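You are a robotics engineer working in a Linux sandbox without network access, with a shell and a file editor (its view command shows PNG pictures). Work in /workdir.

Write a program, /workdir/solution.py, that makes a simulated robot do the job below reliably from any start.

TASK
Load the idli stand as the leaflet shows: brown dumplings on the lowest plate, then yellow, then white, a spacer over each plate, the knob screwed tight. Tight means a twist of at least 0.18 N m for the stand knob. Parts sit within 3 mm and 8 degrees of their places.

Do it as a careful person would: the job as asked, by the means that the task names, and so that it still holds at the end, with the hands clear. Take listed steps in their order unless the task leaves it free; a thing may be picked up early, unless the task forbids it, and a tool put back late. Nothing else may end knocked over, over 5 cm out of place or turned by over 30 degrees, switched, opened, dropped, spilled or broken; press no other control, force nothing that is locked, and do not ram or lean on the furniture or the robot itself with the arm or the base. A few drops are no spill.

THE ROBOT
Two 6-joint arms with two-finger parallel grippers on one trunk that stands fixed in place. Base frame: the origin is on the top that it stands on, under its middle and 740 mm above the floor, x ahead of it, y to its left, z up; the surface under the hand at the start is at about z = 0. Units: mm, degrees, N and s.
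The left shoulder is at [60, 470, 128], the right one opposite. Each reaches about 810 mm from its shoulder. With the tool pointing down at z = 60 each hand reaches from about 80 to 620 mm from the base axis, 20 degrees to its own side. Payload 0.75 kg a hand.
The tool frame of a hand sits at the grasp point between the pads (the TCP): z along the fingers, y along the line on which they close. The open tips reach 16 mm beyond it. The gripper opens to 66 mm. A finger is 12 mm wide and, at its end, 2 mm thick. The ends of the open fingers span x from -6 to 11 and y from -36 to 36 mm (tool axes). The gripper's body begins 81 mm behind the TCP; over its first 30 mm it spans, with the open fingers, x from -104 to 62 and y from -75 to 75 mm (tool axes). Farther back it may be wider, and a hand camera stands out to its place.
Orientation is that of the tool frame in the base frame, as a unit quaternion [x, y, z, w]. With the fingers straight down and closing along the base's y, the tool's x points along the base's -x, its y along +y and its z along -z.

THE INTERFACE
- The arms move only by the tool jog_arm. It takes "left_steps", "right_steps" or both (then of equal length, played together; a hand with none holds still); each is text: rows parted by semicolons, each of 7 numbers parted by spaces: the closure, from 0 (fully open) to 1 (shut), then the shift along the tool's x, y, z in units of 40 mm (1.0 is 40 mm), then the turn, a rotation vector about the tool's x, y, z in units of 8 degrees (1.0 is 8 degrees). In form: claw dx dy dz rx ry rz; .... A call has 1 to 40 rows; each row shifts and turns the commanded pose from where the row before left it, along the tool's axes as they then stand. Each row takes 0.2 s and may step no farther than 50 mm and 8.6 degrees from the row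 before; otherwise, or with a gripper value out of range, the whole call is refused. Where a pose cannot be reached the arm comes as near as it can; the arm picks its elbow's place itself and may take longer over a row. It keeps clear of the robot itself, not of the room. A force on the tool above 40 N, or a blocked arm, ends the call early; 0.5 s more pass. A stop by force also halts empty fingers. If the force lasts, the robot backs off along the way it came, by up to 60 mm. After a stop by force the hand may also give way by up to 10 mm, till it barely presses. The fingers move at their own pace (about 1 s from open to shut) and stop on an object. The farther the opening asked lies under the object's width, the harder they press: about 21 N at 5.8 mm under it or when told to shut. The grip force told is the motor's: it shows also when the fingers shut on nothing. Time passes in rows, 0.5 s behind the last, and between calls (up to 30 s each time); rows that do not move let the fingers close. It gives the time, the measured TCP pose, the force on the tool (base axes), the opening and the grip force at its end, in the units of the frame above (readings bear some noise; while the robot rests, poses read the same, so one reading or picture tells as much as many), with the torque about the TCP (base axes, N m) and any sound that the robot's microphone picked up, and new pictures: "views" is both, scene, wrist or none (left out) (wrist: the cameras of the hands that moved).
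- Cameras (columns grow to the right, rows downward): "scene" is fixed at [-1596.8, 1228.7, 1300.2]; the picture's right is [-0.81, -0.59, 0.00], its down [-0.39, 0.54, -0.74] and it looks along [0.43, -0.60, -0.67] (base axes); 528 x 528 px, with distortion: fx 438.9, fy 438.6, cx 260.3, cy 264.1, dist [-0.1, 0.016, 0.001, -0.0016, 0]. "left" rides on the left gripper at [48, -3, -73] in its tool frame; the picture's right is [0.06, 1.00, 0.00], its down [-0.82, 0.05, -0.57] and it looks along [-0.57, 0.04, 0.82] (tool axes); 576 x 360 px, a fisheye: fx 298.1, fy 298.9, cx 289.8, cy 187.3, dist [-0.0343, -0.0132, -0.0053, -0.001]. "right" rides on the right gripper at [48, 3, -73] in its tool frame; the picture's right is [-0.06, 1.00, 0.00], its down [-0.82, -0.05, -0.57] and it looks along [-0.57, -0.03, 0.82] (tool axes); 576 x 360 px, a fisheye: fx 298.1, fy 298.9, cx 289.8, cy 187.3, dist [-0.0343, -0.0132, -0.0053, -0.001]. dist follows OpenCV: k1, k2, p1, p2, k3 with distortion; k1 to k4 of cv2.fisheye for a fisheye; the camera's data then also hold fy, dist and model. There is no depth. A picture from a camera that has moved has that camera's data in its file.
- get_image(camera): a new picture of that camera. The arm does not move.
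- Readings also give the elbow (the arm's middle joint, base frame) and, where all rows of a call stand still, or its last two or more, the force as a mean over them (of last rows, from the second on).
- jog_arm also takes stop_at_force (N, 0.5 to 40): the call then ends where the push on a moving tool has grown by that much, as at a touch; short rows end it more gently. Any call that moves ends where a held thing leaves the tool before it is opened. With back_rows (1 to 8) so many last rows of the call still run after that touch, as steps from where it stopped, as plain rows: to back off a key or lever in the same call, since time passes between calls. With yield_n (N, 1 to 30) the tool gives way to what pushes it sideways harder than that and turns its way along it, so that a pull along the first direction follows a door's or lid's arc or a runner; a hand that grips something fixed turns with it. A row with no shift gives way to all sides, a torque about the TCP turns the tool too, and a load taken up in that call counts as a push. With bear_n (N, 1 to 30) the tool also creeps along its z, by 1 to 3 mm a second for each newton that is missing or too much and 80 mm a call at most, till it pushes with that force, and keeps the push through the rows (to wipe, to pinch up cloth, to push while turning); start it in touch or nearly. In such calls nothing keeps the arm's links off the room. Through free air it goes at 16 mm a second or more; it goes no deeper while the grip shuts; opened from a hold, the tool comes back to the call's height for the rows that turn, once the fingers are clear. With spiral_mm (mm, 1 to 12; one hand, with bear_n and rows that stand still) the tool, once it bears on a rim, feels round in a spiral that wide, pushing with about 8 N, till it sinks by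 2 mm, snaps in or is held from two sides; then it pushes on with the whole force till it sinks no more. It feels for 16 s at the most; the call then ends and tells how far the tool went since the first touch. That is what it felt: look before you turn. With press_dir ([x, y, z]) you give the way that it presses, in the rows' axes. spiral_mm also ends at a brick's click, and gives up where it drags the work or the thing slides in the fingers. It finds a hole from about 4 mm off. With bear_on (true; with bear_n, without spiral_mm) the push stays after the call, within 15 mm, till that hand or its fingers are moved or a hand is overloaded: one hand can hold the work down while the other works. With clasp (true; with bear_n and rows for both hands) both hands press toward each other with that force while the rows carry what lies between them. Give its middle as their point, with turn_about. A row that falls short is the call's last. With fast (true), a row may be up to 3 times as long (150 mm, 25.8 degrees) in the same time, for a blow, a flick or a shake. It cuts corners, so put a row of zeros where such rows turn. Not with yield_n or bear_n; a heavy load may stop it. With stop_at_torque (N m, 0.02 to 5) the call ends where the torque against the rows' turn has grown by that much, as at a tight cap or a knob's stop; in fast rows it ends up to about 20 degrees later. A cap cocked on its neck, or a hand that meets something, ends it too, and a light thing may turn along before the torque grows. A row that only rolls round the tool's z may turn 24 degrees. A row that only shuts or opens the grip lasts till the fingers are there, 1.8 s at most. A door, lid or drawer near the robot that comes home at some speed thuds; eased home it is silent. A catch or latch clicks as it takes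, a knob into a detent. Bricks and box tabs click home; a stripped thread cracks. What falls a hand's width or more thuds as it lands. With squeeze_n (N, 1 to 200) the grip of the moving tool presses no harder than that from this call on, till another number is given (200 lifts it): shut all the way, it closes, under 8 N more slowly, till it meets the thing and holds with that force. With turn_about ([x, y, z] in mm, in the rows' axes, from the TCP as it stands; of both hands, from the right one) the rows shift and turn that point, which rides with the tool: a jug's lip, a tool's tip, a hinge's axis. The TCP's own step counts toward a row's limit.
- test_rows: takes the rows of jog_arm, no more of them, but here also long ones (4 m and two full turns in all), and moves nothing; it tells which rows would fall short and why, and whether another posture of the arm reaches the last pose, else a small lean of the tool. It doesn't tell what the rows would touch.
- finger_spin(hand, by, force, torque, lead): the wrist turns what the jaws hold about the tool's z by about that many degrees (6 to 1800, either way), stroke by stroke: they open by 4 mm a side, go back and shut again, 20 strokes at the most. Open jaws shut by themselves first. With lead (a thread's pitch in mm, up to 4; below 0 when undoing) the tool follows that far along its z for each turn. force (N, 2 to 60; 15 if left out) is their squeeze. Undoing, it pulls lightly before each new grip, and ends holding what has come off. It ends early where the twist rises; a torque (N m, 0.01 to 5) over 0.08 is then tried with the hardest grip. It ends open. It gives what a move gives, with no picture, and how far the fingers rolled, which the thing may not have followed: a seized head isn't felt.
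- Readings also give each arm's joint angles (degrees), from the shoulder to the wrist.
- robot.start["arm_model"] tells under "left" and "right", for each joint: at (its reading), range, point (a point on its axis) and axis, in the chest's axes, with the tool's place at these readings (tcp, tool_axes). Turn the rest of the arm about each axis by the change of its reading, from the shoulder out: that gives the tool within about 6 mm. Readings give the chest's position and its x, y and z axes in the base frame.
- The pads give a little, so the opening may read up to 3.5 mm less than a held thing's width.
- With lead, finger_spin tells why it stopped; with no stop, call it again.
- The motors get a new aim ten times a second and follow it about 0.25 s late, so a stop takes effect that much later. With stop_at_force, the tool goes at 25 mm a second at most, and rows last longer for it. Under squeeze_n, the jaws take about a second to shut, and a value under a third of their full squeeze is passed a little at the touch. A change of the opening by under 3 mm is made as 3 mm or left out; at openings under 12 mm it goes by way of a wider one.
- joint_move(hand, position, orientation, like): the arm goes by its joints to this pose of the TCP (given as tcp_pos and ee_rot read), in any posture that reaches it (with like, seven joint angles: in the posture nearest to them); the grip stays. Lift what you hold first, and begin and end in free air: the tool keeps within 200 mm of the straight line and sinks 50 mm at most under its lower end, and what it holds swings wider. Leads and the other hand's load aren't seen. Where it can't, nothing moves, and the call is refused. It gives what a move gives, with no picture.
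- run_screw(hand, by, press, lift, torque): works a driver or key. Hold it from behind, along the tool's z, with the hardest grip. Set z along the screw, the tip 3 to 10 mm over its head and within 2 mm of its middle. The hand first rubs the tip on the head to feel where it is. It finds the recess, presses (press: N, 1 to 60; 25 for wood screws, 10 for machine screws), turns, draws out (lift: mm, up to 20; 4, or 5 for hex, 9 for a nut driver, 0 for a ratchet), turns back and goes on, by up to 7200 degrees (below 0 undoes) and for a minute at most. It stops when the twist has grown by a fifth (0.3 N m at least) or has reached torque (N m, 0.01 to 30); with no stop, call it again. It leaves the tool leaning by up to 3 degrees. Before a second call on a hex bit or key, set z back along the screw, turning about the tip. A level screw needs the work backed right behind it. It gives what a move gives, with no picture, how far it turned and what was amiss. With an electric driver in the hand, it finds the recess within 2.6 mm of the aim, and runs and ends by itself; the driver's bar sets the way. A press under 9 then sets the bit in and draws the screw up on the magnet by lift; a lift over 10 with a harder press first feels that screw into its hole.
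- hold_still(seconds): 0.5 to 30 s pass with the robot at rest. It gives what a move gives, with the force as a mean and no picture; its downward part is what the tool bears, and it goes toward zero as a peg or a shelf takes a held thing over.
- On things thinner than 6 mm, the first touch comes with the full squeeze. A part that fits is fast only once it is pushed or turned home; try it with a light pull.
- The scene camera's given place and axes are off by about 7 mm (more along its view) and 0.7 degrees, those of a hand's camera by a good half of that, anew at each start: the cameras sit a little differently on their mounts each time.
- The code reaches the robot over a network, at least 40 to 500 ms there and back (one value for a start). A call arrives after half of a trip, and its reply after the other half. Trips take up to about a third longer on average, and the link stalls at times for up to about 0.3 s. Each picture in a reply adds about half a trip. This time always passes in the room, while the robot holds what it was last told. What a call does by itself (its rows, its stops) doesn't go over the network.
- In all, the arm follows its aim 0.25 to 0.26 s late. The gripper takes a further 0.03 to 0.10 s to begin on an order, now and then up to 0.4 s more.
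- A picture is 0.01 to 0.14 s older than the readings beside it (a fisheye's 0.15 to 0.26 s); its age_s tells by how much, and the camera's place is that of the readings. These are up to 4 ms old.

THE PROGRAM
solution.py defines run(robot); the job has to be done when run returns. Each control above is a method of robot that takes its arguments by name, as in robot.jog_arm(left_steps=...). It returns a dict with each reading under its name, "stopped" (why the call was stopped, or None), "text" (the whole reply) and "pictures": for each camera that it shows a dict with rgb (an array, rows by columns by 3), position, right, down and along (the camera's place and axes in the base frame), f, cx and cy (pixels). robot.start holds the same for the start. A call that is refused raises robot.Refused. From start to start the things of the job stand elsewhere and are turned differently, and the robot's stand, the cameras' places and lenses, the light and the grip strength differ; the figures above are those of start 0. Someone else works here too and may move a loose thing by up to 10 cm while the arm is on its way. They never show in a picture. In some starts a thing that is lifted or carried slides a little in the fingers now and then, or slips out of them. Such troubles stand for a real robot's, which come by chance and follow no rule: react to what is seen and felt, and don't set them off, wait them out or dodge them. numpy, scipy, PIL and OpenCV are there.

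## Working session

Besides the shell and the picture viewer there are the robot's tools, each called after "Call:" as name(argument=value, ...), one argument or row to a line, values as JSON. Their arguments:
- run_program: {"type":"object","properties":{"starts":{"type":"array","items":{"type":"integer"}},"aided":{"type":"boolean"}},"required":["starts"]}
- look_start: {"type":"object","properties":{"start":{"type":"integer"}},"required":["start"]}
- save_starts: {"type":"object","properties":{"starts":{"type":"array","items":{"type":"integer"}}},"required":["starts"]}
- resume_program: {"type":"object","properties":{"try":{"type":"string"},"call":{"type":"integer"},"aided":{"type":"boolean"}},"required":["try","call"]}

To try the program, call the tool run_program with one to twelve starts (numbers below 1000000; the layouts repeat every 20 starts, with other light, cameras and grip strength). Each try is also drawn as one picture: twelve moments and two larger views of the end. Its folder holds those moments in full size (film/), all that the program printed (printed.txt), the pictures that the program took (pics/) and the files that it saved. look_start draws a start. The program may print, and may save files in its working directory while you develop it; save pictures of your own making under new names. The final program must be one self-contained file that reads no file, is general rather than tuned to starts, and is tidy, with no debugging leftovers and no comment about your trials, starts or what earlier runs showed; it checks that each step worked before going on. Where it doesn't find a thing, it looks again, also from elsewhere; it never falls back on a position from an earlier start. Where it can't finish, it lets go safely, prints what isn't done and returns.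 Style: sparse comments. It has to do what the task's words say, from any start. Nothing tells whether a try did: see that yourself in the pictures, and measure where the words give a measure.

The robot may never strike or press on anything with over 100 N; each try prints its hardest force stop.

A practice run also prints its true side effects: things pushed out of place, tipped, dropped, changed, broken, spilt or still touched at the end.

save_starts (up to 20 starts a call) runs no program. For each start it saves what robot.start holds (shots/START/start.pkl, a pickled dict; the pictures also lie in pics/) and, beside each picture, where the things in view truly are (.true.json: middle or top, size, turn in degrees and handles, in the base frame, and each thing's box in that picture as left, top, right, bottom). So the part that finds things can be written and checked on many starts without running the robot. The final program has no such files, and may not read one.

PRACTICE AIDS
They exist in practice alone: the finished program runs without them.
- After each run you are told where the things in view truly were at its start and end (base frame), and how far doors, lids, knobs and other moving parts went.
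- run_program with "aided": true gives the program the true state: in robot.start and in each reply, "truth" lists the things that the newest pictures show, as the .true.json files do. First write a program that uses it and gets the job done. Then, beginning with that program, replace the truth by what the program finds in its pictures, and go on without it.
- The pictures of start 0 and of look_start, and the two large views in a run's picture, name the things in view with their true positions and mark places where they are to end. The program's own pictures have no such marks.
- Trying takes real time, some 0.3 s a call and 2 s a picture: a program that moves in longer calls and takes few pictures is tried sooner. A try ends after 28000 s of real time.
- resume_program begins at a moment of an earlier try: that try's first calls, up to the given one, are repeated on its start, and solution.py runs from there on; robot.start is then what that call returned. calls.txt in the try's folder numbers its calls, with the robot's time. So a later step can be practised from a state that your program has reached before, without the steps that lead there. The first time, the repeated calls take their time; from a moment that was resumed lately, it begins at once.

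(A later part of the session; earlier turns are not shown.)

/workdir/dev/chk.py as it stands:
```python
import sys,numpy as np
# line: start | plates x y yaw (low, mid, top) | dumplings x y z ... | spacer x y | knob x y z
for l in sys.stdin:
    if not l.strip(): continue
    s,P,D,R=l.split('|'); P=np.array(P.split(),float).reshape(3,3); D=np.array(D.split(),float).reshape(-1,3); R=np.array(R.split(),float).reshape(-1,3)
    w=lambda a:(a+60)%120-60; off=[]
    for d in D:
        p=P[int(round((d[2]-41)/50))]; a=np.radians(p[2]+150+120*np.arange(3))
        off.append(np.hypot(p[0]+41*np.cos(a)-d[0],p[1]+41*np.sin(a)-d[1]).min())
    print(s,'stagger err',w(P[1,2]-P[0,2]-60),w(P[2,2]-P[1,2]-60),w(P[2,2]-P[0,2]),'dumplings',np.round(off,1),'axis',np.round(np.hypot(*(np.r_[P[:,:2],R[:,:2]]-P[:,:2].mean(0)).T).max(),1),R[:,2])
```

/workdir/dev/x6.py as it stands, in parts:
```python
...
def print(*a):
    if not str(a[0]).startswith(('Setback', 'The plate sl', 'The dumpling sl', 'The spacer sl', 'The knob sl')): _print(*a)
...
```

Call:
run_program(
  starts=[410,411,412,413,414,415,416,417,418,419],
)

```text
start 410: the program ran to its end; ended at 1468 s after 1042 calls; force stops 0; side effects: none; picture: runs/054_start410/film.png
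truly, at the start (base frame, mm): idli stand middle [327.0, 39.0, 92.0], turned -85.0 degrees; idli plate middle [249.0, 213.0, 18.0], turned -90.0 degrees; brass spacer middle [424.0, -169.0, 15.0], turned -91.0 degrees; brown dumpling middle [217.0, -182.0, 23.0], turned -91.0 degrees; brown dumpling middle [285.0, -258.0, 23.0], turned -91.0 degrees; brown dumpling middle [352.0, -334.0, 23.0], turned -91.0 degrees; idli plate middle [249.0, 377.0, 18.0], turned -90.0 degrees; brass spacer middle [423.0, -224.0, 15.0], turned -91.0 degrees; yellow dumpling middle [286.0, -183.0, 23.0], turned -91.0 degrees; yellow dumpling middle [354.0, -259.0, 23.0], turned -91.0 degrees; yellow dumpling middle [214.0, -332.0, 23.0], turned -91.0 degrees; idli plate middle [391.0, 295.0, 18.0], turned -90.0 degrees; brass spacer middle [422.0, -279.0, 15.0], turned -91.0 degrees; white dumpling middle [355.0, -184.0, 23.0], turned -91.0 degrees; white dumpling middle [216.0, -257.0, 23.0], turned -91.0 degrees; white dumpling middle [283.0, -333.0, 23.0], turned -91.0 degrees
truly, at the end (base frame, mm): idli stand middle [295.0, -68.0, 92.0], turned -104.0 degrees; idli plate middle [295.0, -69.0, 34.0], turned -23.0 degrees; brown dumpling middle [271.0, -36.0, 41.0], turned -49.0 degrees; idli plate middle [295.0, -68.0, 134.0], turned -22.0 degrees; yellow dumpling middle [311.0, -30.0, 91.0], turned 117.0 degrees; idli plate middle [295.0, -68.0, 84.0], turned -81.0 degrees; brass spacer middle [295.0, -68.0, 159.0], turned -112.0 degrees; white dumpling middle [336.0, -61.0, 141.0], turned -141.0 degrees; white dumpling middle [269.0, -35.0, 141.0], turned -40.0 degrees; white dumpling middle [280.0, -104.0, 141.0], turned -80.0 degrees; stand knob middle [295.0, -68.0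, 181.0], turned 134.0 degrees; green tray middle [320.0, 295.0, 7.0], turned -90.0 degrees; blue tray middle [318.0, -259.0, 7.0], turned -91.0 degrees
The stand is loaded, and its knob is tightened with 0.35 N m.

start 411: the program ran to its end; ended at 1361 s after 1016 calls; force stops 0; side effects: none; picture: runs/054_start411/film.png
truly, at the start (base frame, mm): idli stand middle [306.0, 42.0, 92.0], turned -90.0 degrees; idli plate middle [249.0, 210.0, 18.0], turned -89.0 degrees; brass spacer middle [425.0, -133.0, 15.0], turned -90.0 degrees; brown dumpling middle [218.0, -150.0, 23.0], turned -90.0 degrees; brown dumpling middle [287.0, -225.0, 23.0], turned -90.0 degrees; brown dumpling middle [356.0, -300.0, 23.0], turned -90.0 degrees; idli plate middle [247.0, 374.0, 18.0], turned -89.0 degrees; brass spacer middle [425.0, -188.0, 15.0], turned -90.0 degrees; yellow dumpling middle [287.0, -150.0, 23.0], turned -90.0 degrees; yellow dumpling middle [356.0, -225.0, 23.0], turned -90.0 degrees; yellow dumpling middle [218.0, -300.0, 23.0], turned -90.0 degrees; idli plate middle [390.0, 294.0, 18.0], turned -89.0 degrees; brass spacer middle [425.0, -243.0, 15.0], turned -90.0 degrees; white dumpling middle [356.0, -150.0, 23.0], turned -90.0 degrees; white dumpling middle [218.0, -225.0, 23.0], turned -90.0 degrees; white dumpling middle [287.0, -300.0, 23.0], turned -90.0 degrees
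truly, at the end (base frame, mm): idli stand middle [289.0, -25.0, 92.0], turned -147.0 degrees; idli plate middle [289.0, -25.0, 34.0], turned -117.0 degrees; brown dumpling middle [253.0, -5.0, 41.0], turned 103.0 degrees; idli plate middle [289.0, -24.0, 134.0], turned -121.0 degrees; yellow dumpling middle [289.0, 15.0, 91.0], turned 170.0 degrees; yellow dumpling middle [252.0, -44.0, 91.0], turned 148.0 degrees; idli plate middle [289.0, -25.0, 84.0], turned 179.0 degrees; brass spacer middle [289.0, -24.0, 159.0], turned -157.0 degrees; white dumpling middle [327.0, -4.0, 141.0], turned 144.0 degrees; white dumpling middle [288.0, -65.0, 141.0], turned 141.0 degrees; white dumpling middle [255.0, -2.0, 141.0], turned -147.0 degrees; stand knob middle [289.0, -25.0, 181.0], turned -173.0 degrees; green tray middle [319.0, 293.0, 7.0], turned -89.0 degrees; blue tray middle [320.0, -225.0, 7.0], turned -90.0 degrees
The stand is loaded, and its knob is tightened with 0.38 N m.

start 412: the program ran to its end; ended at 1360 s after 1012 calls; force stops 0; side effects: none; picture: runs/054_start412/film.png
truly, at the start (base frame, mm): idli stand middle [363.0, -41.0, 92.0], turned -97.0 degrees; idli plate middle [303.0, 177.0, 18.0], turned -90.0 degrees; brass spacer middle [475.0, -183.0, 15.0], turned -90.0 degrees; brown dumpling middle [268.0, -200.0, 23.0], turned -90.0 degrees; brown dumpling middle [337.0, -275.0, 23.0], turned -90.0 degrees; brown dumpling middle [406.0, -350.0, 23.0], turned -90.0 degrees; idli plate middle [302.0, 341.0, 18.0], turned -90.0 degrees; brass spacer middle [475.0, -238.0, 15.0], turned -90.0 degrees; yellow dumpling middle [337.0, -200.0, 23.0], turned -90.0 degrees; yellow dumpling middle [406.0, -275.0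, 23.0], turned -90.0 degrees; yellow dumpling middle [268.0, -350.0, 23.0], turned -90.0 degrees; idli plate middle [445.0, 259.0, 18.0], turned -90.0 degrees; brass spacer middle [475.0, -293.0, 15.0], turned -90.0 degrees; white dumpling middle [406.0, -200.0, 23.0], turned -90.0 degrees; white dumpling middle [268.0, -275.0, 23.0], turned -90.0 degrees; white dumpling middle [337.0, -350.0, 23.0], turned -90.0 degrees
truly, at the end (base frame, mm): idli stand middle [298.0, -66.0, 92.0], turned -108.0 degrees; idli plate middle [297.0, -65.0, 34.0], turned -14.0 degrees; brown dumpling middle [337.0, -53.0, 42.0], turned -147.0 degrees; brown dumpling middle [269.0, -37.0, 41.0], turned -4.0 degrees; idli plate middle [297.0, -66.0, 134.0], turned -16.0 degrees; yellow dumpling middle [307.0, -27.0, 91.0], turned 148.0 degrees; idli plate middle [297.0, -66.0, 84.0], turned -74.0 degrees; brass spacer middle [298.0, -65.0, 159.0], turned -110.0 degrees; white dumpling middle [337.0, -55.0, 141.0], turned -100.0 degrees; white dumpling middle [269.0, -35.0, 141.0], turned -155.0 degrees; white dumpling middle [286.0, -104.0, 141.0], turned -58.0 degrees; stand knob middle [298.0, -66.0, 181.0], turned 155.0 degrees; blue tray middle [370.0, -275.0, 7.0], turned -90.0 degrees; green tray middle [373.0, 259.0, 7.0], turned -90.0 degrees
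The stand is loaded, and its knob is tightened with 0.37 N m.

start 413: the program ran to its end; ended at 1348 s after 1037 calls; force stops 0; side effects: none; picture: runs/054_start413/film.png
truly, at the start (base frame, mm): idli stand middle [313.0, 34.0, 92.0], turned -114.0 degrees; idli plate middle [251.0, 229.0, 18.0], turned -89.0 degrees; brass spacer middle [420.0, -121.0, 15.0], turned -91.0 degrees; brown dumpling middle [213.0, -134.0, 23.0], turned -91.0 degrees; brown dumpling middle [280.0, -210.0, 23.0], turned -91.0 degrees; brown dumpling middle [348.0, -286.0, 23.0], turned -91.0 degrees; idli plate middle [248.0, 393.0, 18.0], turned -89.0 degrees; brass spacer middle [419.0, -176.0, 15.0], turned -91.0 degrees; yellow dumpling middle [282.0, -135.0, 23.0], turned -91.0 degrees; yellow dumpling middle [349.0, -211.0, 23.0], turned -91.0 degrees; yellow dumpling middle [210.0, -283.0, 23.0], turned -91.0 degrees; idli plate middle [392.0, 314.0, 18.0], turned -89.0 degrees; brass spacer middle [418.0, -231.0, 15.0], turned -91.0 degrees; white dumpling middle [351.0, -136.0, 23.0], turned -91.0 degrees; white dumpling middle [211.0, -208.0, 23.0], turned -91.0 degrees; white dumpling middle [279.0, -285.0, 23.0], turned -91.0 degrees
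truly, at the end (base frame, mm): idli stand middle [255.0, -13.0, 92.0], turned -162.0 degrees; idli plate middle [255.0, -13.0, 34.0], turned -123.0 degrees; brown dumpling middle [221.0, 9.0, 41.0], turned -22.0 degrees; idli plate middle [255.0, -13.0, 134.0], turned -125.0 degrees; yellow dumpling middle [259.0, 27.0, 91.0], turned 133.0 degrees; yellow dumpling middle [219.0, -31.0, 91.0], turned 172.0 degrees; idli plate middle [255.0, -13.0, 84.0], turned 174.0 degrees; brass spacer middle [256.0, -13.0, 159.0], turned -139.0 degrees; white dumpling middle [293.0, 4.0, 141.0], turned -144.0 degrees; white dumpling middle [252.0, -54.0, 141.0], turned -86.0 degrees; white dumpling middle [222.0, 11.0, 141.0], turned -152.0 degrees; stand knob middle [255.0, -13.0, 181.0], turned -159.0 degrees; green tray middle [320.0, 312.0, 7.0], turned -89.0 degrees; blue tray middle [313.0, -211.0, 7.0], turned -91.0 degrees
Setback: the spacer is not where it was
The stand is loaded, and its knob is tightened with 0.36 N m.

start 414: the program ran to its end; ended at 1341 s after 965 calls; force stops 0; side effects: none; picture: runs/054_start414/film.png
truly, at the start (base frame, mm): idli stand middle [385.0, -24.0, 92.0], turned -107.0 degrees; idli plate middle [299.0, 163.0, 18.0], turned -90.0 degrees; brass spacer middle [475.0, -183.0, 15.0], turned -90.0 degrees; brown dumpling middle [268.0, -200.0, 23.0], turned -90.0 degrees; brown dumpling middle [337.0, -275.0, 23.0], turned -90.0 degrees; brown dumpling middle [406.0, -350.0, 23.0], turned -90.0 degrees; idli plate middle [299.0, 327.0, 18.0], turned -90.0 degrees; brass spacer middle [475.0, -238.0, 15.0], turned -90.0 degrees; yellow dumpling middle [337.0, -200.0, 23.0], turned -90.0 degrees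; yellow dumpling middle [406.0, -275.0, 23.0], turned -90.0 degrees; yellow dumpling middle [268.0, -350.0, 23.0], turned -90.0 degrees; idli plate middle [441.0, 245.0, 18.0], turned -90.0 degrees; brass spacer middle [475.0, -293.0, 15.0], turned -90.0 degrees; white dumpling middle [406.0, -200.0, 23.0], turned -90.0 degrees; white dumpling middle [268.0, -275.0, 23.0], turned -90.0 degrees; white dumpling middle [337.0, -350.0, 23.0], turned -90.0 degrees
truly, at the end (base frame, mm): idli stand middle [309.0, -68.0, 92.0], turned -117.0 degrees; idli plate middle [308.0, -69.0, 34.0], turned -10.0 degrees; brown dumpling middle [278.0, -43.0, 41.0], turned -37.0 degrees; idli plate middle [308.0, -68.0, 134.0], turned -15.0 degrees; yellow dumpling middle [318.0, -30.0, 91.0], turned 152.0 degrees; yellow dumpling middle [270.0, -80.0, 91.0], turned -99.0 degrees; idli plate middle [308.0, -68.0, 84.0], turned -74.0 degrees; brass spacer middle [308.0, -68.0, 159.0], turned -107.0 degrees; white dumpling middle [346.0, -58.0, 141.0], turned -132.0 degrees; white dumpling middle [280.0, -40.0, 141.0], turned -158.0 degrees; white dumpling middle [297.0, -107.0, 141.0], turned -60.0 degrees; stand knob middle [309.0, -68.0, 181.0], turned 163.0 degrees; blue tray middle [370.0, -275.0, 7.0], turned -90.0 degrees; green tray middle [370.0, 245.0, 7.0], turned -90.0 degrees
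The stand is loaded, and its knob is tightened with 0.39 N m.

start 415: the program ran to its end; ended at 1387 s after 983 calls; force stops 0; side effects: none; picture: runs/054_start415/film.png
truly, at the start (base frame, mm): idli stand middle [380.0, -63.0, 92.0], turned -90.0 degrees; idli plate middle [299.0, 113.0, 18.0], turned -90.0 degrees; brass spacer middle [475.0, -233.0, 15.0], turned -90.0 degrees; brown dumpling middle [268.0, -250.0, 23.0], turned -90.0 degrees; brown dumpling middle [337.0, -325.0, 23.0], turned -90.0 degrees; brown dumpling middle [406.0, -400.0, 23.0], turned -90.0 degrees; idli plate middle [299.0, 277.0, 18.0], turned -90.0 degrees; brass spacer middle [475.0, -288.0, 15.0], turned -90.0 degrees; yellow dumpling middle [337.0, -250.0, 23.0], turned -90.0 degrees; yellow dumpling middle [406.0, -325.0, 23.0], turned -90.0 degrees; yellow dumpling middle [268.0, -400.0, 23.0], turned -90.0 degrees; idli plate middle [441.0, 195.0, 18.0], turned -90.0 degrees; brass spacer middle [475.0, -343.0, 15.0], turned -90.0 degrees; white dumpling middle [406.0, -250.0, 23.0], turned -90.0 degrees; white dumpling middle [268.0, -325.0, 23.0], turned -90.0 degrees; white dumpling middle [337.0, -400.0, 23.0], turned -90.0 degrees
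truly, at the end (base frame, mm): idli stand middle [347.0, -97.0, 92.0], turned -107.0 degrees; idli plate middle [347.0, -97.0, 34.0], turned -22.0 degrees; brown dumpling middle [322.0, -66.0, 41.0], turned -46.0 degrees; brown dumpling middle [333.0, -135.0, 41.0], turned 170.0 degrees; idli plate middle [347.0, -98.0, 134.0], turned -24.0 degrees; yellow dumpling middle [362.0, -60.0, 91.0], turned 131.0 degrees; yellow dumpling middle [372.0, -130.0, 91.0], turned -3.0 degrees; idli plate middle [347.0, -97.0, 84.0], turned -83.0 degrees; brass spacer middle [347.0, -98.0, 159.0], turned -137.0 degrees; white dumpling middle [387.0, -94.0, 141.0], turned -122.0 degrees; white dumpling middle [323.0, -64.0, 141.0], turned -164.0 degrees; white dumpling middle [329.0, -135.0, 141.0], turned -58.0 degrees; stand knob middle [347.0, -97.0, 181.0], turned -178.0 degrees; blue tray middle [370.0, -325.0, 7.0], turned -90.0 degrees; green tray middle [370.0, 195.0, 7.0], turned -90.0 degrees; yellow tray middle [205.0, 690.0, 18.0], turned -90.0 degrees
The stand is loaded, and its knob is tightened with 0.37 N m.

start 416: the program ran to its end; ended at 1377 s after 970 calls; force stops 0; side effects: none; picture: runs/054_start416/film.png
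truly, at the start (base frame, mm): idli stand middle [308.0, -41.0, 92.0], turned -91.0 degrees; idli plate middle [249.0, 170.0, 18.0], turned -89.0 degrees; brass spacer middle [425.0, -183.0, 15.0], turned -90.0 degrees; brown dumpling middle [218.0, -200.0, 23.0], turned -90.0 degrees; brown dumpling middle [287.0, -275.0, 23.0], turned -90.0 degrees; brown dumpling middle [356.0, -350.0, 23.0], turned -90.0 degrees; idli plate middle [246.0, 334.0, 18.0], turned -89.0 degrees; brass spacer middle [425.0, -238.0, 15.0], turned -90.0 degrees; yellow dumpling middle [287.0, -200.0, 23.0], turned -90.0 degrees; yellow dumpling middle [356.0, -275.0, 23.0], turned -90.0 degrees; yellow dumpling middle [218.0, -350.0, 23.0], turned -90.0 degrees; idli plate middle [390.0, 255.0, 18.0], turned -89.0 degrees; brass spacer middle [425.0, -293.0, 15.0], turned -90.0 degrees; white dumpling middle [356.0, -200.0, 23.0], turned -90.0 degrees; white dumpling middle [218.0, -275.0, 23.0], turned -90.0 degrees; white dumpling middle [287.0, -350.0, 23.0], turned -90.0 degrees
truly, at the end (base frame, mm): idli stand middle [296.0, -58.0, 92.0], turned -96.0 degrees; idli plate middle [297.0, -58.0, 34.0], turned -5.0 degrees; brown dumpling middle [262.0, -35.0, 41.0], turned -31.0 degrees; idli plate middle [296.0, -58.0, 134.0], turned -5.0 degrees; yellow dumpling middle [298.0, -19.0, 91.0], turned 147.0 degrees; idli plate middle [297.0, -59.0, 84.0], turned -62.0 degrees; brass spacer middle [296.0, -58.0, 159.0], turned -30.0 degrees; white dumpling middle [333.0, -40.0, 141.0], turned -84.0 degrees; white dumpling middle [264.0, -35.0, 141.0], turned -152.0 degrees; white dumpling middle [292.0, -99.0, 141.0], turned -46.0 degrees; stand knob middle [296.0, -58.0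, 181.0], turned 135.0 degrees; blue tray middle [320.0, -275.0, 7.0], turned -90.0 degrees; green tray middle [319.0, 253.0, 7.0], turned -89.0 degrees
Setback: the dumpling beside it is new there
The stand is loaded, and its knob is tightened with 0.39 N m.

start 417: the program ran to its end; ended at 1725 s after 1025 calls; force stops 0; side effects: none; picture: runs/054_start417/film.png
truly, at the start (base frame, mm): idli stand middle [340.0, -48.0, 92.0], turned -89.0 degrees; idli plate middle [253.0, 175.0, 18.0], turned -89.0 degrees; brass spacer middle [425.0, -183.0, 15.0], turned -90.0 degrees; brown dumpling middle [218.0, -200.0, 23.0], turned -90.0 degrees; brown dumpling middle [287.0, -275.0, 23.0], turned -90.0 degrees; brown dumpling middle [356.0, -350.0, 23.0], turned -90.0 degrees; idli plate middle [248.0, 339.0, 18.0], turned -89.0 degrees; brass spacer middle [425.0, -238.0, 15.0], turned -90.0 degrees; yellow dumpling middle [287.0, -200.0, 23.0], turned -90.0 degrees; yellow dumpling middle [356.0, -275.0, 23.0], turned -90.0 degrees; yellow dumpling middle [218.0, -350.0, 23.0], turned -90.0 degrees; idli plate middle [392.0, 260.0, 18.0], turned -89.0 degrees; brass spacer middle [425.0, -293.0, 15.0], turned -90.0 degrees; white dumpling middle [356.0, -200.0, 23.0], turned -90.0 degrees; white dumpling middle [218.0, -275.0, 23.0], turned -90.0 degrees; white dumpling middle [287.0, -350.0, 23.0], turned -90.0 degrees
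truly, at the end (base frame, mm): idli stand middle [308.0, -65.0, 92.0], turned -97.0 degrees; idli plate middle [308.0, -66.0, 34.0], turned -8.0 degrees; brown dumpling middle [275.0, -41.0, 41.0], turned -35.0 degrees; idli plate middle [308.0, -66.0, 134.0], turned -9.0 degrees; yellow dumpling middle [315.0, -25.0, 91.0], turned 124.0 degrees; yellow dumpling middle [270.0, -80.0, 91.0], turned 162.0 degrees; idli plate middle [308.0, -65.0, 84.0], turned -69.0 degrees; brass spacer middle [308.0, -65.0, 159.0], turned -106.0 degrees; white dumpling middle [347.0, -51.0, 141.0], turned -13.0 degrees; white dumpling middle [276.0, -41.0, 141.0], turned -162.0 degrees; white dumpling middle [301.0, -106.0, 141.0], turned -60.0 degrees; stand knob middle [308.0, -65.0, 181.0], turned 148.0 degrees; blue tray middle [320.0, -275.0, 7.0], turned -90.0 degrees; green tray middle [321.0, 259.0, 7.0], turned -89.0 degrees
Setback: the dumpling is not where it was
The stand is loaded, and its knob is tightened with 0.34 N m.

start 418: the program ran to its end; ended at 1408 s after 1052 calls; force stops 0; side effects: none; picture: runs/054_start418/film.png
truly, at the start (base frame, mm): idli stand middle [281.0, -51.0, 92.0], turned -108.0 degrees; idli plate middle [250.0, 165.0, 18.0], turned -89.0 degrees; brass spacer middle [416.0, -207.0, 15.0], turned -89.0 degrees; brown dumpling middle [209.0, -229.0, 23.0], turned -89.0 degrees; brown dumpling middle [280.0, -303.0, 23.0], turned -89.0 degrees; brown dumpling middle [351.0, -376.0, 23.0], turned -89.0 degrees; idli plate middle [246.0, 329.0, 18.0], turned -89.0 degrees; brass spacer middle [417.0, -262.0, 15.0], turned -89.0 degrees; yellow dumpling middle [278.0, -228.0, 23.0], turned -89.0 degrees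; yellow dumpling middle [349.0, -301.0, 23.0], turned -89.0 degrees; yellow dumpling middle [213.0, -379.0, 23.0], turned -89.0 degrees; idli plate middle [390.0, 250.0, 18.0], turned -89.0 degrees; brass spacer middle [419.0, -317.0, 15.0], turned -89.0 degrees; white dumpling middle [347.0, -226.0, 23.0], turned -89.0 degrees; white dumpling middle [211.0, -304.0, 23.0], turned -89.0 degrees; white dumpling middle [282.0, -378.0, 23.0], turned -89.0 degrees
truly, at the end (base frame, mm): idli stand middle [279.0, -52.0, 92.0], turned 123.0 degrees; idli plate middle [278.0, -52.0, 34.0], turned -128.0 degrees; brown dumpling middle [246.0, -28.0, 41.0], turned 74.0 degrees; idli plate middle [278.0, -52.0, 134.0], turned -129.0 degrees; yellow dumpling middle [283.0, -12.0, 91.0], turned 62.0 degrees; idli plate middle [278.0, -52.0, 84.0], turned 171.0 degrees; brass spacer middle [278.0, -52.0, 159.0], turned 121.0 degrees; white dumpling middle [272.0, -92.0, 141.0], turned 151.0 degrees; white dumpling middle [316.0, -37.0, 141.0], turned 127.0 degrees; white dumpling middle [246.0, -26.0, 141.0], turned -168.0 degrees; stand knob middle [279.0, -52.0, 181.0], turned -111.0 degrees; blue tray middle [313.0, -302.0, 7.0], turned -89.0 degrees; green tray middle [319.0, 249.0, 7.0], turned -89.0 degrees
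Setback: there is no free way for the right hand
The stand is loaded, and its knob is tightened with 0.36 N m.

start 419: the program ran to its end; ended at 1476 s after 1018 calls; force stops 0; side effects: none; picture: runs/054_start419/film.png
truly, at the start (base frame, mm): idli stand middle [333.0, -114.0, 92.0], turned -91.0 degrees; idli plate middle [253.0, 110.0, 18.0], turned -89.0 degrees; brown dumpling middle [215.0, -264.0, 23.0], turned -92.0 degrees; brown dumpling middle [282.0, -341.0, 23.0], turned -92.0 degrees; brown dumpling middle [349.0, -418.0, 23.0], turned -92.0 degrees; idli plate middle [250.0, 274.0, 18.0], turned -89.0 degrees; yellow dumpling middle [284.0, -266.0, 23.0], turned -92.0 degrees; yellow dumpling middle [351.0, -343.0, 23.0], turned -92.0 degrees; yellow dumpling middle [211.0, -414.0, 23.0], turned -92.0 degrees; idli plate middle [394.0, 194.0, 18.0], turned -89.0 degrees; brass spacer middle [419.0, -363.0, 15.0], turned -92.0 degrees; white dumpling middle [353.0, -268.0, 23.0], turned -92.0 degrees; white dumpling middle [213.0, -339.0, 23.0], turned -92.0 degrees; white dumpling middle [280.0, -416.0, 23.0], turned -92.0 degrees; stand knob middle [418.0, -428.0, 16.0], turned -92.0 degrees; blue tray middle [315.0, -342.0, 7.0], turned -92.0 degrees
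truly, at the end (base frame, mm): idli stand middle [336.0, -117.0, 92.0], turned -101.0 degrees; idli plate middle [336.0, -117.0, 34.0], turned 2.0 degrees; brown dumpling middle [300.0, -98.0, 41.0], turned -22.0 degrees; brown dumpling middle [338.0, -158.0, 41.0], turned -166.0 degrees; idli plate middle [336.0, -117.0, 134.0], turned 4.0 degrees; yellow dumpling middle [334.0, -76.0, 92.0], turned 161.0 degrees; idli plate middle [336.0, -117.0, 84.0], turned -177.0 degrees; brass spacer middle [336.0, -117.0, 159.0], turned -123.0 degrees; white dumpling middle [370.0, -95.0, 141.0], turned -10.0 degrees; white dumpling middle [299.0, -99.0, 141.0], turned -143.0 degrees; white dumpling middle [339.0, -157.0, 141.0], turned -31.0 degrees; stand knob middle [336.0, -117.0, 181.0], turned -165.0 degrees; blue tray middle [315.0, -342.0, 7.0], turned -92.0 degrees; green tray middle [322.0, 193.0, 7.0], turned -89.0 degrees; leaflet middle [577.0, -84.0, 133.0], turned -89.0 degrees; yellow tray middle [155.0, 690.0, 18.0], turned -90.0 degrees
The stand is loaded, and its knob is tightened with 0.36 N m.
```

```bash
cd /workdir/dev; python3 chk.py <<'E'
410|295 -69 -23 295 -68 -81 295 -68 -22|271 -36 41 311 -30 91 336 -61 141 269 -35 141 280 -104 141|295 -68 159 295 -68 181
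411|289 -25 -117 289 -25 179 289 -24 -121|253 -5 41 289 15 91 252 -44 91 327 -4 141 288 -65 141 255 -2 141|289 -24 159 289 -25 181
412|297 -65 -14 297 -66 -74 297 -66 -16|337 -53 42 269 -37 41 307 -27 91 337 -55 141 269 -35 141 286 -104 141|298 -65 159 298 -66 181
413|255 -13 -123 255 -13 174 255 -13 -125|221 9 41 259 27 91 219 -31 91 293 4 141 252 -54 141 222 11 141|256 -13 159 255 -13 181
414|308 -69 -10 308 -68 -74 308 -68 -15|278 -43 41 318 -30 91 270 -80 91 346 -58 141 280 -40 141 297 -107 141|308 -68 159 309 -68 181
415|347 -97 -22 347 -97 -83 347 -98 -24|322 -66 41 333 -135 41 362 -60 91 372 -130 91 387 -94 141 323 -64 141 329 -135 141|347 -98 159 347 -97 181
416|297 -58 -5 297 -59 -62 296 -58 -5|262 -35 41 298 -19 91 333 -40 141 264 -35 141 292 -99 141|296 -58 159 296 -58 181
417|308 -66 -8 308 -65 -69 308 -66 -9|275 -41 41 315 -25 91 270 -80 91 347 -51 141 276 -41 141 301 -106 141|308 -65 159 308 -65 181
418|278 -52 -128 278 -52 171 278 -52 -129|246 -28 41 283 -12 91 272 -92 141 316 -37 141 246 -26 141|278 -52 159 279 -52 181
419|336 -117 2 336 -117 -177 336 -117 4|300 -98 41 338 -158 41 334 -76 92 370 -95 141 299 -99 141 339 -157 141|336 -117 159 336 -117 181
E
ls ../runs/054_start418; ls ../runs/054_start418/film; python3 - <<'E'
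from PIL import Image
im=Image.open('/workdir/runs/054_start418/film.png'); print(im.size)
E
```

```text
410 stagger err 2.0 -1.0 1.0 dumplings [0.7 1.3 1.4 1.  2. ] axis 0.7 [159. 181.]
411 stagger err -4.0 0.0 -4.0 dumplings [1.5 1.2 1.4 2.1 0.3 1.4] axis 0.7 [159. 181.]
412 stagger err 0.0 -2.0 -2.0 dumplings [0.9 1.6 0.8 1.1 1.6 1.4] axis 1.2 [159. 181.]
413 stagger err -3.0 1.0 -2.0 dumplings [0.5 0.8 2.  0.9 0.6 0.8] axis 1.0 [159. 181.]
414 stagger err -4.0 -1.0 -5.0 dumplings [1.5 1.8 1.6 1.7 1.4 0.7] axis 1.1 [159. 181.]
415 stagger err -1.0 -1.0 -2.0 dumplings [1.3 1.4 1.3 0.4 0.8 0.8 1.4] axis 0.7 [159. 181.]
416 stagger err 3.0 -3.0 0.0 dumplings [1.5 1.1 0.7 1.7 0.5] axis 0.7 [159. 181.]
417 stagger err -1.0 0.0 -1.0 dumplings [0.7 0.8 0.4 0.8 0.8 0.8] axis 0.7 [159. 181.]
418 stagger err -1.0 0.0 -1.0 dumplings [1.3 1.5 0.6 0.4 0.2] axis 1.0 [159. 181.]
419 stagger err 1.0 1.0 2.0 dumplings [0.3 0.6 0.2 0.9 0.2 0.9] axis 0.0 [159. 181.]
calls.txt
film
film.png
pics
printed.txt
solution.py
00_0s.png
01_52s.png
02_91s.png
03_149s.png
04_231s.png
05_356s.png
06_488s.png
07_677s.png
08_833s.png
09_1026s.png
10_1201s.png
11_1408s.png
(1280, 1000)
```

View /workdir/runs/054_start418/film.png

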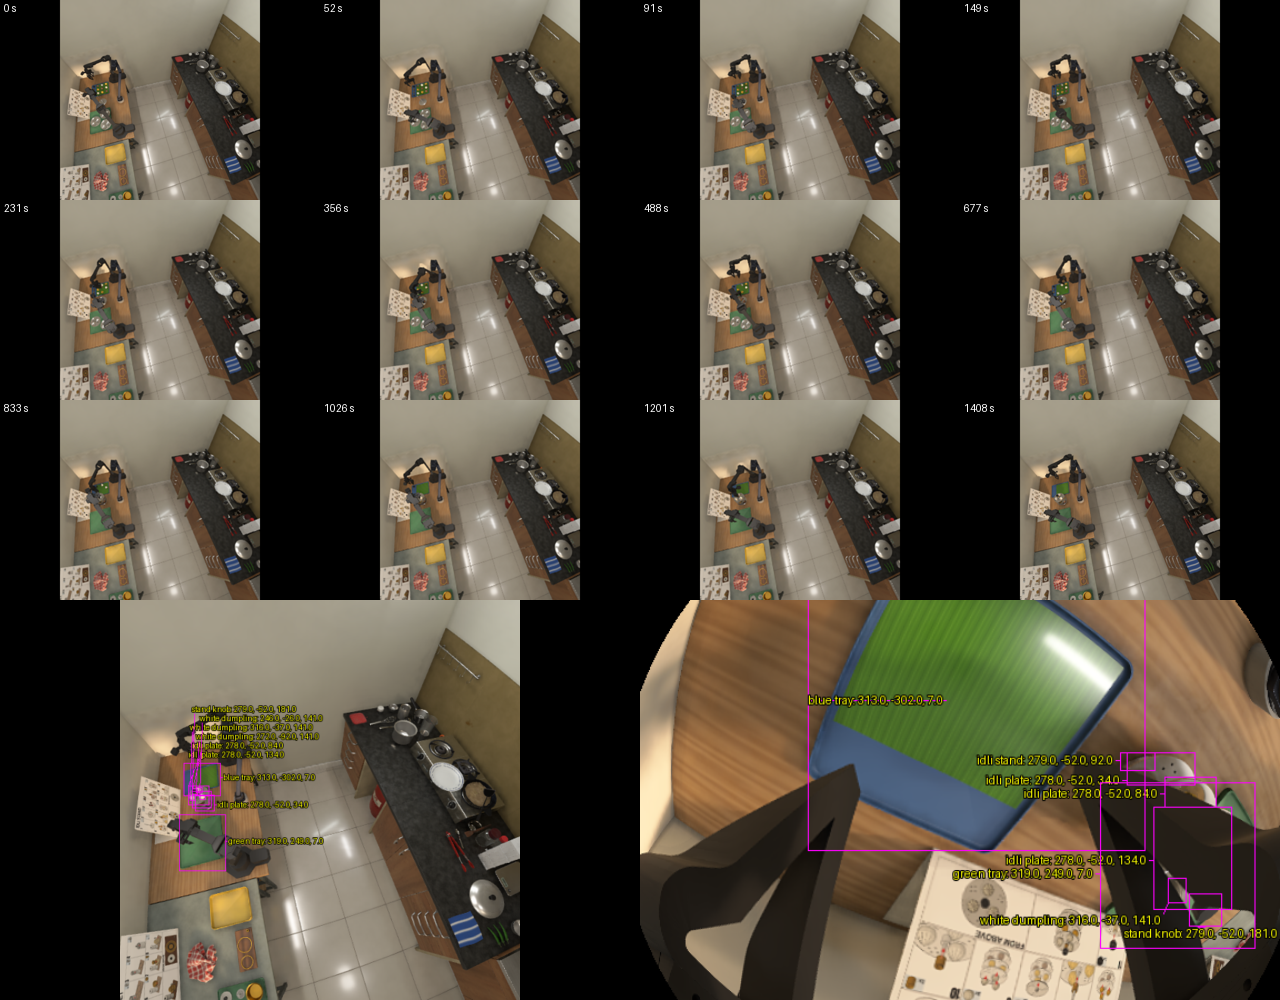

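```bash
cd /workdir/dev; cat pm.py cm.py; python3 - <<'E'
import glob,cv2,numpy as np
ims=[]
for s in range(410,420):
    f=sorted(glob.glob(f'/workdir/runs/054_start{s}/pics/*_right.png'))[-1]
    im=cv2.imread(f); cv2.putText(im,str(s),(10,30),0,1,(0,255,255),2); ims.append(im[:, 108:468])
cv2.imwrite('/workdir/tmp/m.png',np.vstack([np.hstack(ims[:5]),np.hstack(ims[5:])]))
E
grep -n "hold_still" ../runs/054_start418/calls.txt | grep "1.0" | head; sed -n 1,3p ../runs/054_start418/calls.txt | cut -c1-200
```

```text
import sys,glob,cv2,numpy as np,json,os
run=sys.argv[1]; lo,hi=int(sys.argv[2]),int(sys.argv[3]); cam=sys.argv[4] if len(sys.argv)>4 else ''
fs=[f for f in sorted(glob.glob(f'/workdir/runs/{run}/pics/*{cam}.png')) if lo<=int(os.path.basename(f).split('_')[0])<=hi]
ims=[]
for f in fs:
    im=cv2.imread(f); j=json.load(open(f[:-4]+'.json'))
    cv2.putText(im,os.path.basename(f)[:-4]+' '+str([int(v) for v in j['position']]),(5,20),0,0.6,(0,255,255),2); ims.append(im)
cols=2 if len(ims)<=4 else 3 if len(ims)<=12 else 4
while len(ims)%cols: ims.append(np.zeros_like(ims[0]))
im=np.vstack([np.hstack(ims[i:i+cols]) for i in range(0,len(ims),cols)])
s=min(1,1500/im.shape[1]); cv2.imwrite('/workdir/tmp/m.png',cv2.resize(im,None,fx=s,fy=s,interpolation=cv2.INTER_AREA)); print(len(fs))
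import sys,glob,os
run=sys.argv[1]; pic=int(sys.argv[2]); n=int(sys.argv[3])
calls=[l.split() for l in open(f'/workdir/runs/{run}/calls.txt')]
pics=[os.path.basename(f)[:-4] for f in sorted(glob.glob(f'/workdir/runs/{run}/pics/*.png')) if not os.path.basename(f).startswith('000')]
it=iter(pics); out=[]; at=None
for c in calls:
    tag=next(it) if c[3]=='get_image' else c[3][0]
    out.append(f'{c[0]}:{c[1]}:{tag}')
    if tag.startswith('%03d_'%pic): at=len(out)
print(' '.join(out[at-5:at+n]))
79:79 120.0 s hold_still
94:94 140.1 s hold_still
110:110 162.2 s hold_still
119:119 170.7 s hold_still
130:130 187.4 s hold_still
150:150 211.5 s hold_still
166:166 231.0 s hold_still
792:792 1001.1 s hold_still
794:794 1002.5 s hold_still
800:800 1008.6 s hold_still
1 3.0 s jog_arm
2 5.0 s jog_arm
3 6.9 s jog_arm
```

View /workdir/tmp/m.png

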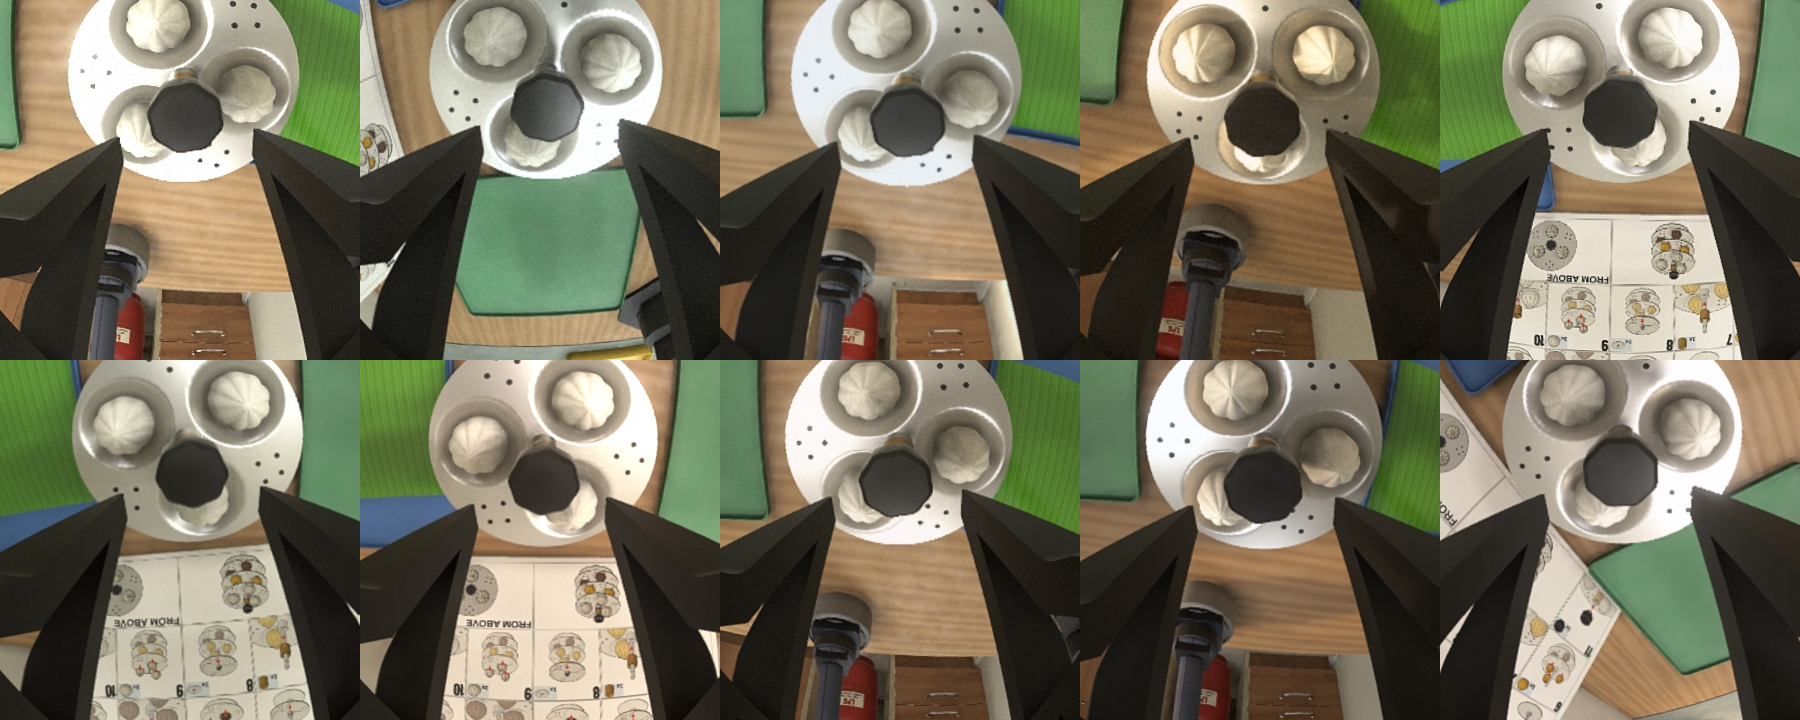

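```bash
cd /workdir/runs; for s in 410 418; do grep -c get_image 054_start$s/calls.txt; ls 054_start$s/pics/*.png | wc -l; ls 054_start$s/pics/*.png | tail -4; tail -22 054_start$s/calls.txt | awk '{printf "%s:%s ", $1,$4}'; echo; done
```

```text
207
210
054_start410/pics/891_left.png
054_start410/pics/900_left.png
054_start410/pics/909_right.png
054_start410/pics/913_right.png
1021:get_image 1022:jog_arm 1023:jog_arm 1024:jog_arm 1025:hold_still 1026:get_image 1027:jog_arm 1028:jog_arm 1029:jog_arm 1030:hold_still 1031:get_image 1032:jog_arm 1033:jog_arm 1034:hold_still 1035:get_image 1036:hold_still 1037:get_image 1038:jog_arm 1039:hold_still 1040:get_image 1041:jog_arm 1042:jog_arm 
209
212
054_start418/pics/897_left.png
054_start418/pics/905_left.png
054_start418/pics/913_right.png
054_start418/pics/918_right.png
1031:hold_still 1032:get_image 1033:jog_arm 1034:jog_arm 1035:jog_arm 1036:hold_still 1037:get_image 1038:jog_arm 1039:jog_arm 1040:hold_still 1041:get_image 1042:jog_arm 1043:jog_arm 1044:hold_still 1045:get_image 1046:hold_still 1047:get_image 1048:jog_arm 1049:hold_still 1050:get_image 1051:jog_arm 1052:jog_arm 
```

```bash
cd /workdir/dev; cat > last.py <<'E'
import glob,cv2,numpy as np,sys,os
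ims=[]
for r in sorted(glob.glob(f'/workdir/runs/{sys.argv[1]}_start*')):
    col=[]
    for cam in ('right','left'):
        f=max(glob.glob(f'{r}/pics/*_{cam}.png'),key=lambda f:int(os.path.basename(f).split('_')[0]))
        im=cv2.imread(f)
        im=im[:240,138:438] if cam=='right' else cv2.resize(im[10:150,200:375],(300,240),interpolation=cv2.INTER_CUBIC)
        im=im.copy(); cv2.putText(im,r[-3:],(5,20),0,0.7,(0,0,255),2); col.append(im)
    ims.append(np.vstack(col))
while len(ims)%5: ims.append(np.zeros_like(ims[0]))
cv2.imwrite('/workdir/tmp/m.png',np.vstack([np.hstack(ims[i:i+5]) for i in range(0,len(ims),5)]))
E
python3 last.py 054; awk '{t=$2; if (NR>1 && $4=="hold_still" && t-p>0.95 && t-p<1.9 && q=="hold_still") print $1, t; p=t; q=$4}' ../runs/054_start418/calls.txt | head
```

```text
175 243.9
```

View /workdir/tmp/m.png

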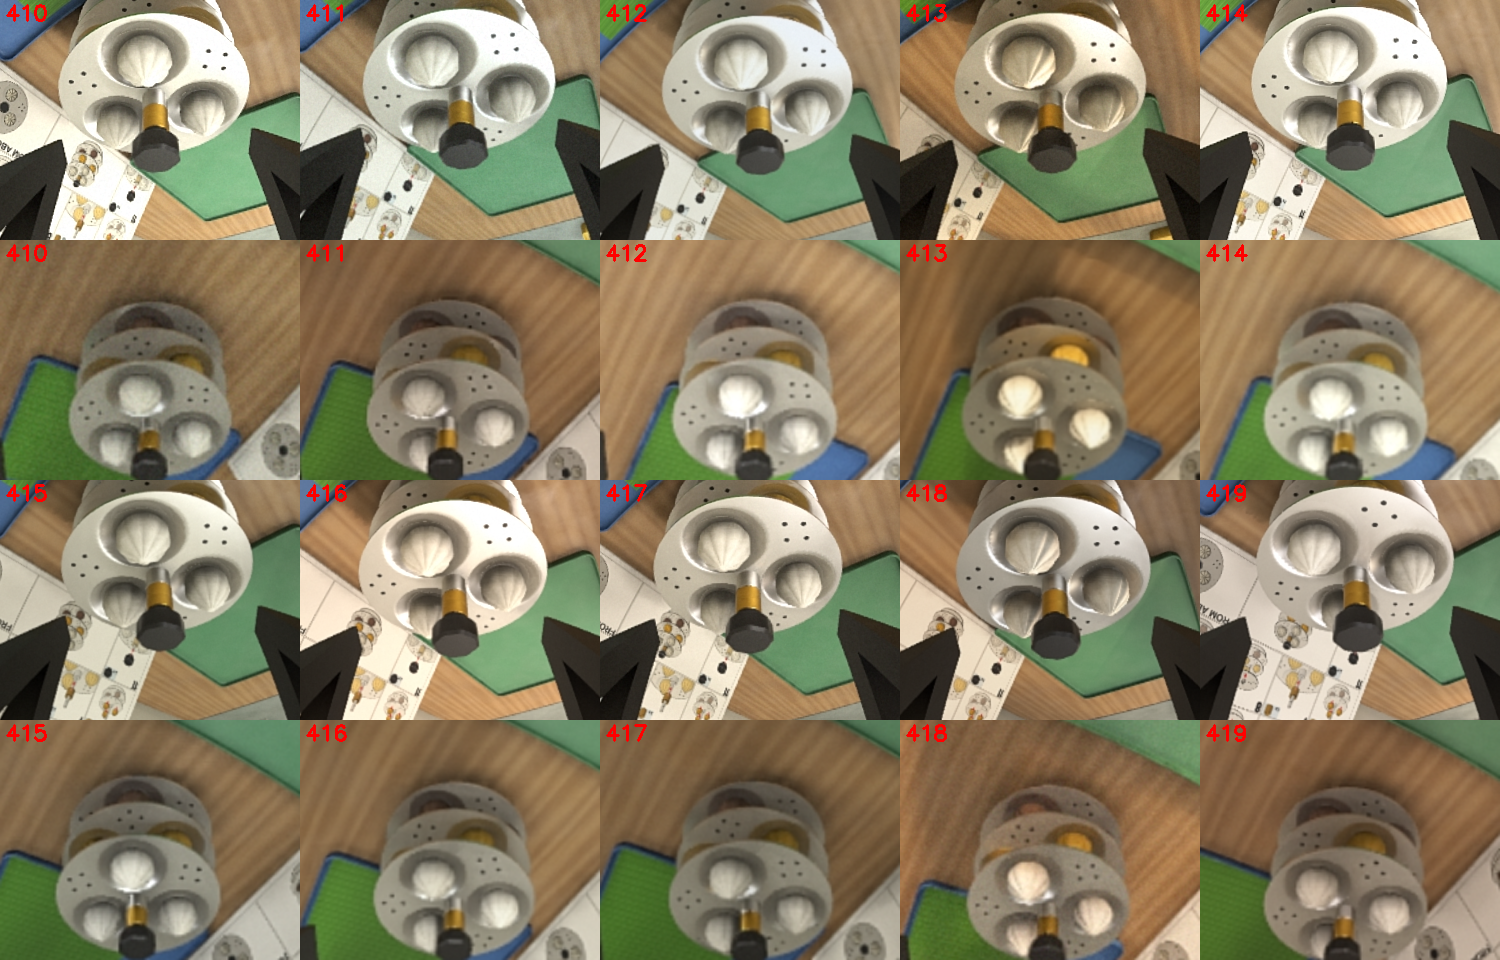

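```bash
cd /workdir/dev; sed -n 150,200p ../runs/054_start418/calls.txt | awk '{printf "%s:%s:%s ", $1,$2,substr($4,1,1)}'; python3 pm.py 054_start418 150 195 right; cp ../tmp/m.png ../tmp/m418.png
```

```text
150:211.5:h 151:211.6:g 152:212.9:j 153:214.0:h 154:214.2:g 155:215.5:j 156:216.6:h 157:216.7:g 158:218.0:j 159:219.2:j 160:221.3:j 161:222.9:j 162:224.0:h 163:224.1:g 164:228.6:h 165:229.9:j 166:231.0:h 167:231.1:g 168:232.6:j 169:234.0:j 170:235.5:j 171:236.5:j 172:238.5:j 173:241.2:j 174:242.8:h 175:243.9:h 176:244.0:g 177:246.0:j 178:247.2:j 179:248.3:h 180:248.5:g 181:251.2:j 182:252.3:h 183:252.4:g 184:253.9:j 185:257.8:j 186:259.2:j 187:260.3:h 188:260.4:g 189:262.6:j 190:264.9:j 191:266.0:h 192:266.1:g 193:268.2:j 194:269.3:h 195:269.4:g 196:270.7:j 197:271.9:h 198:272.0:g 199:273.3:j 200:274.4:h 8
```

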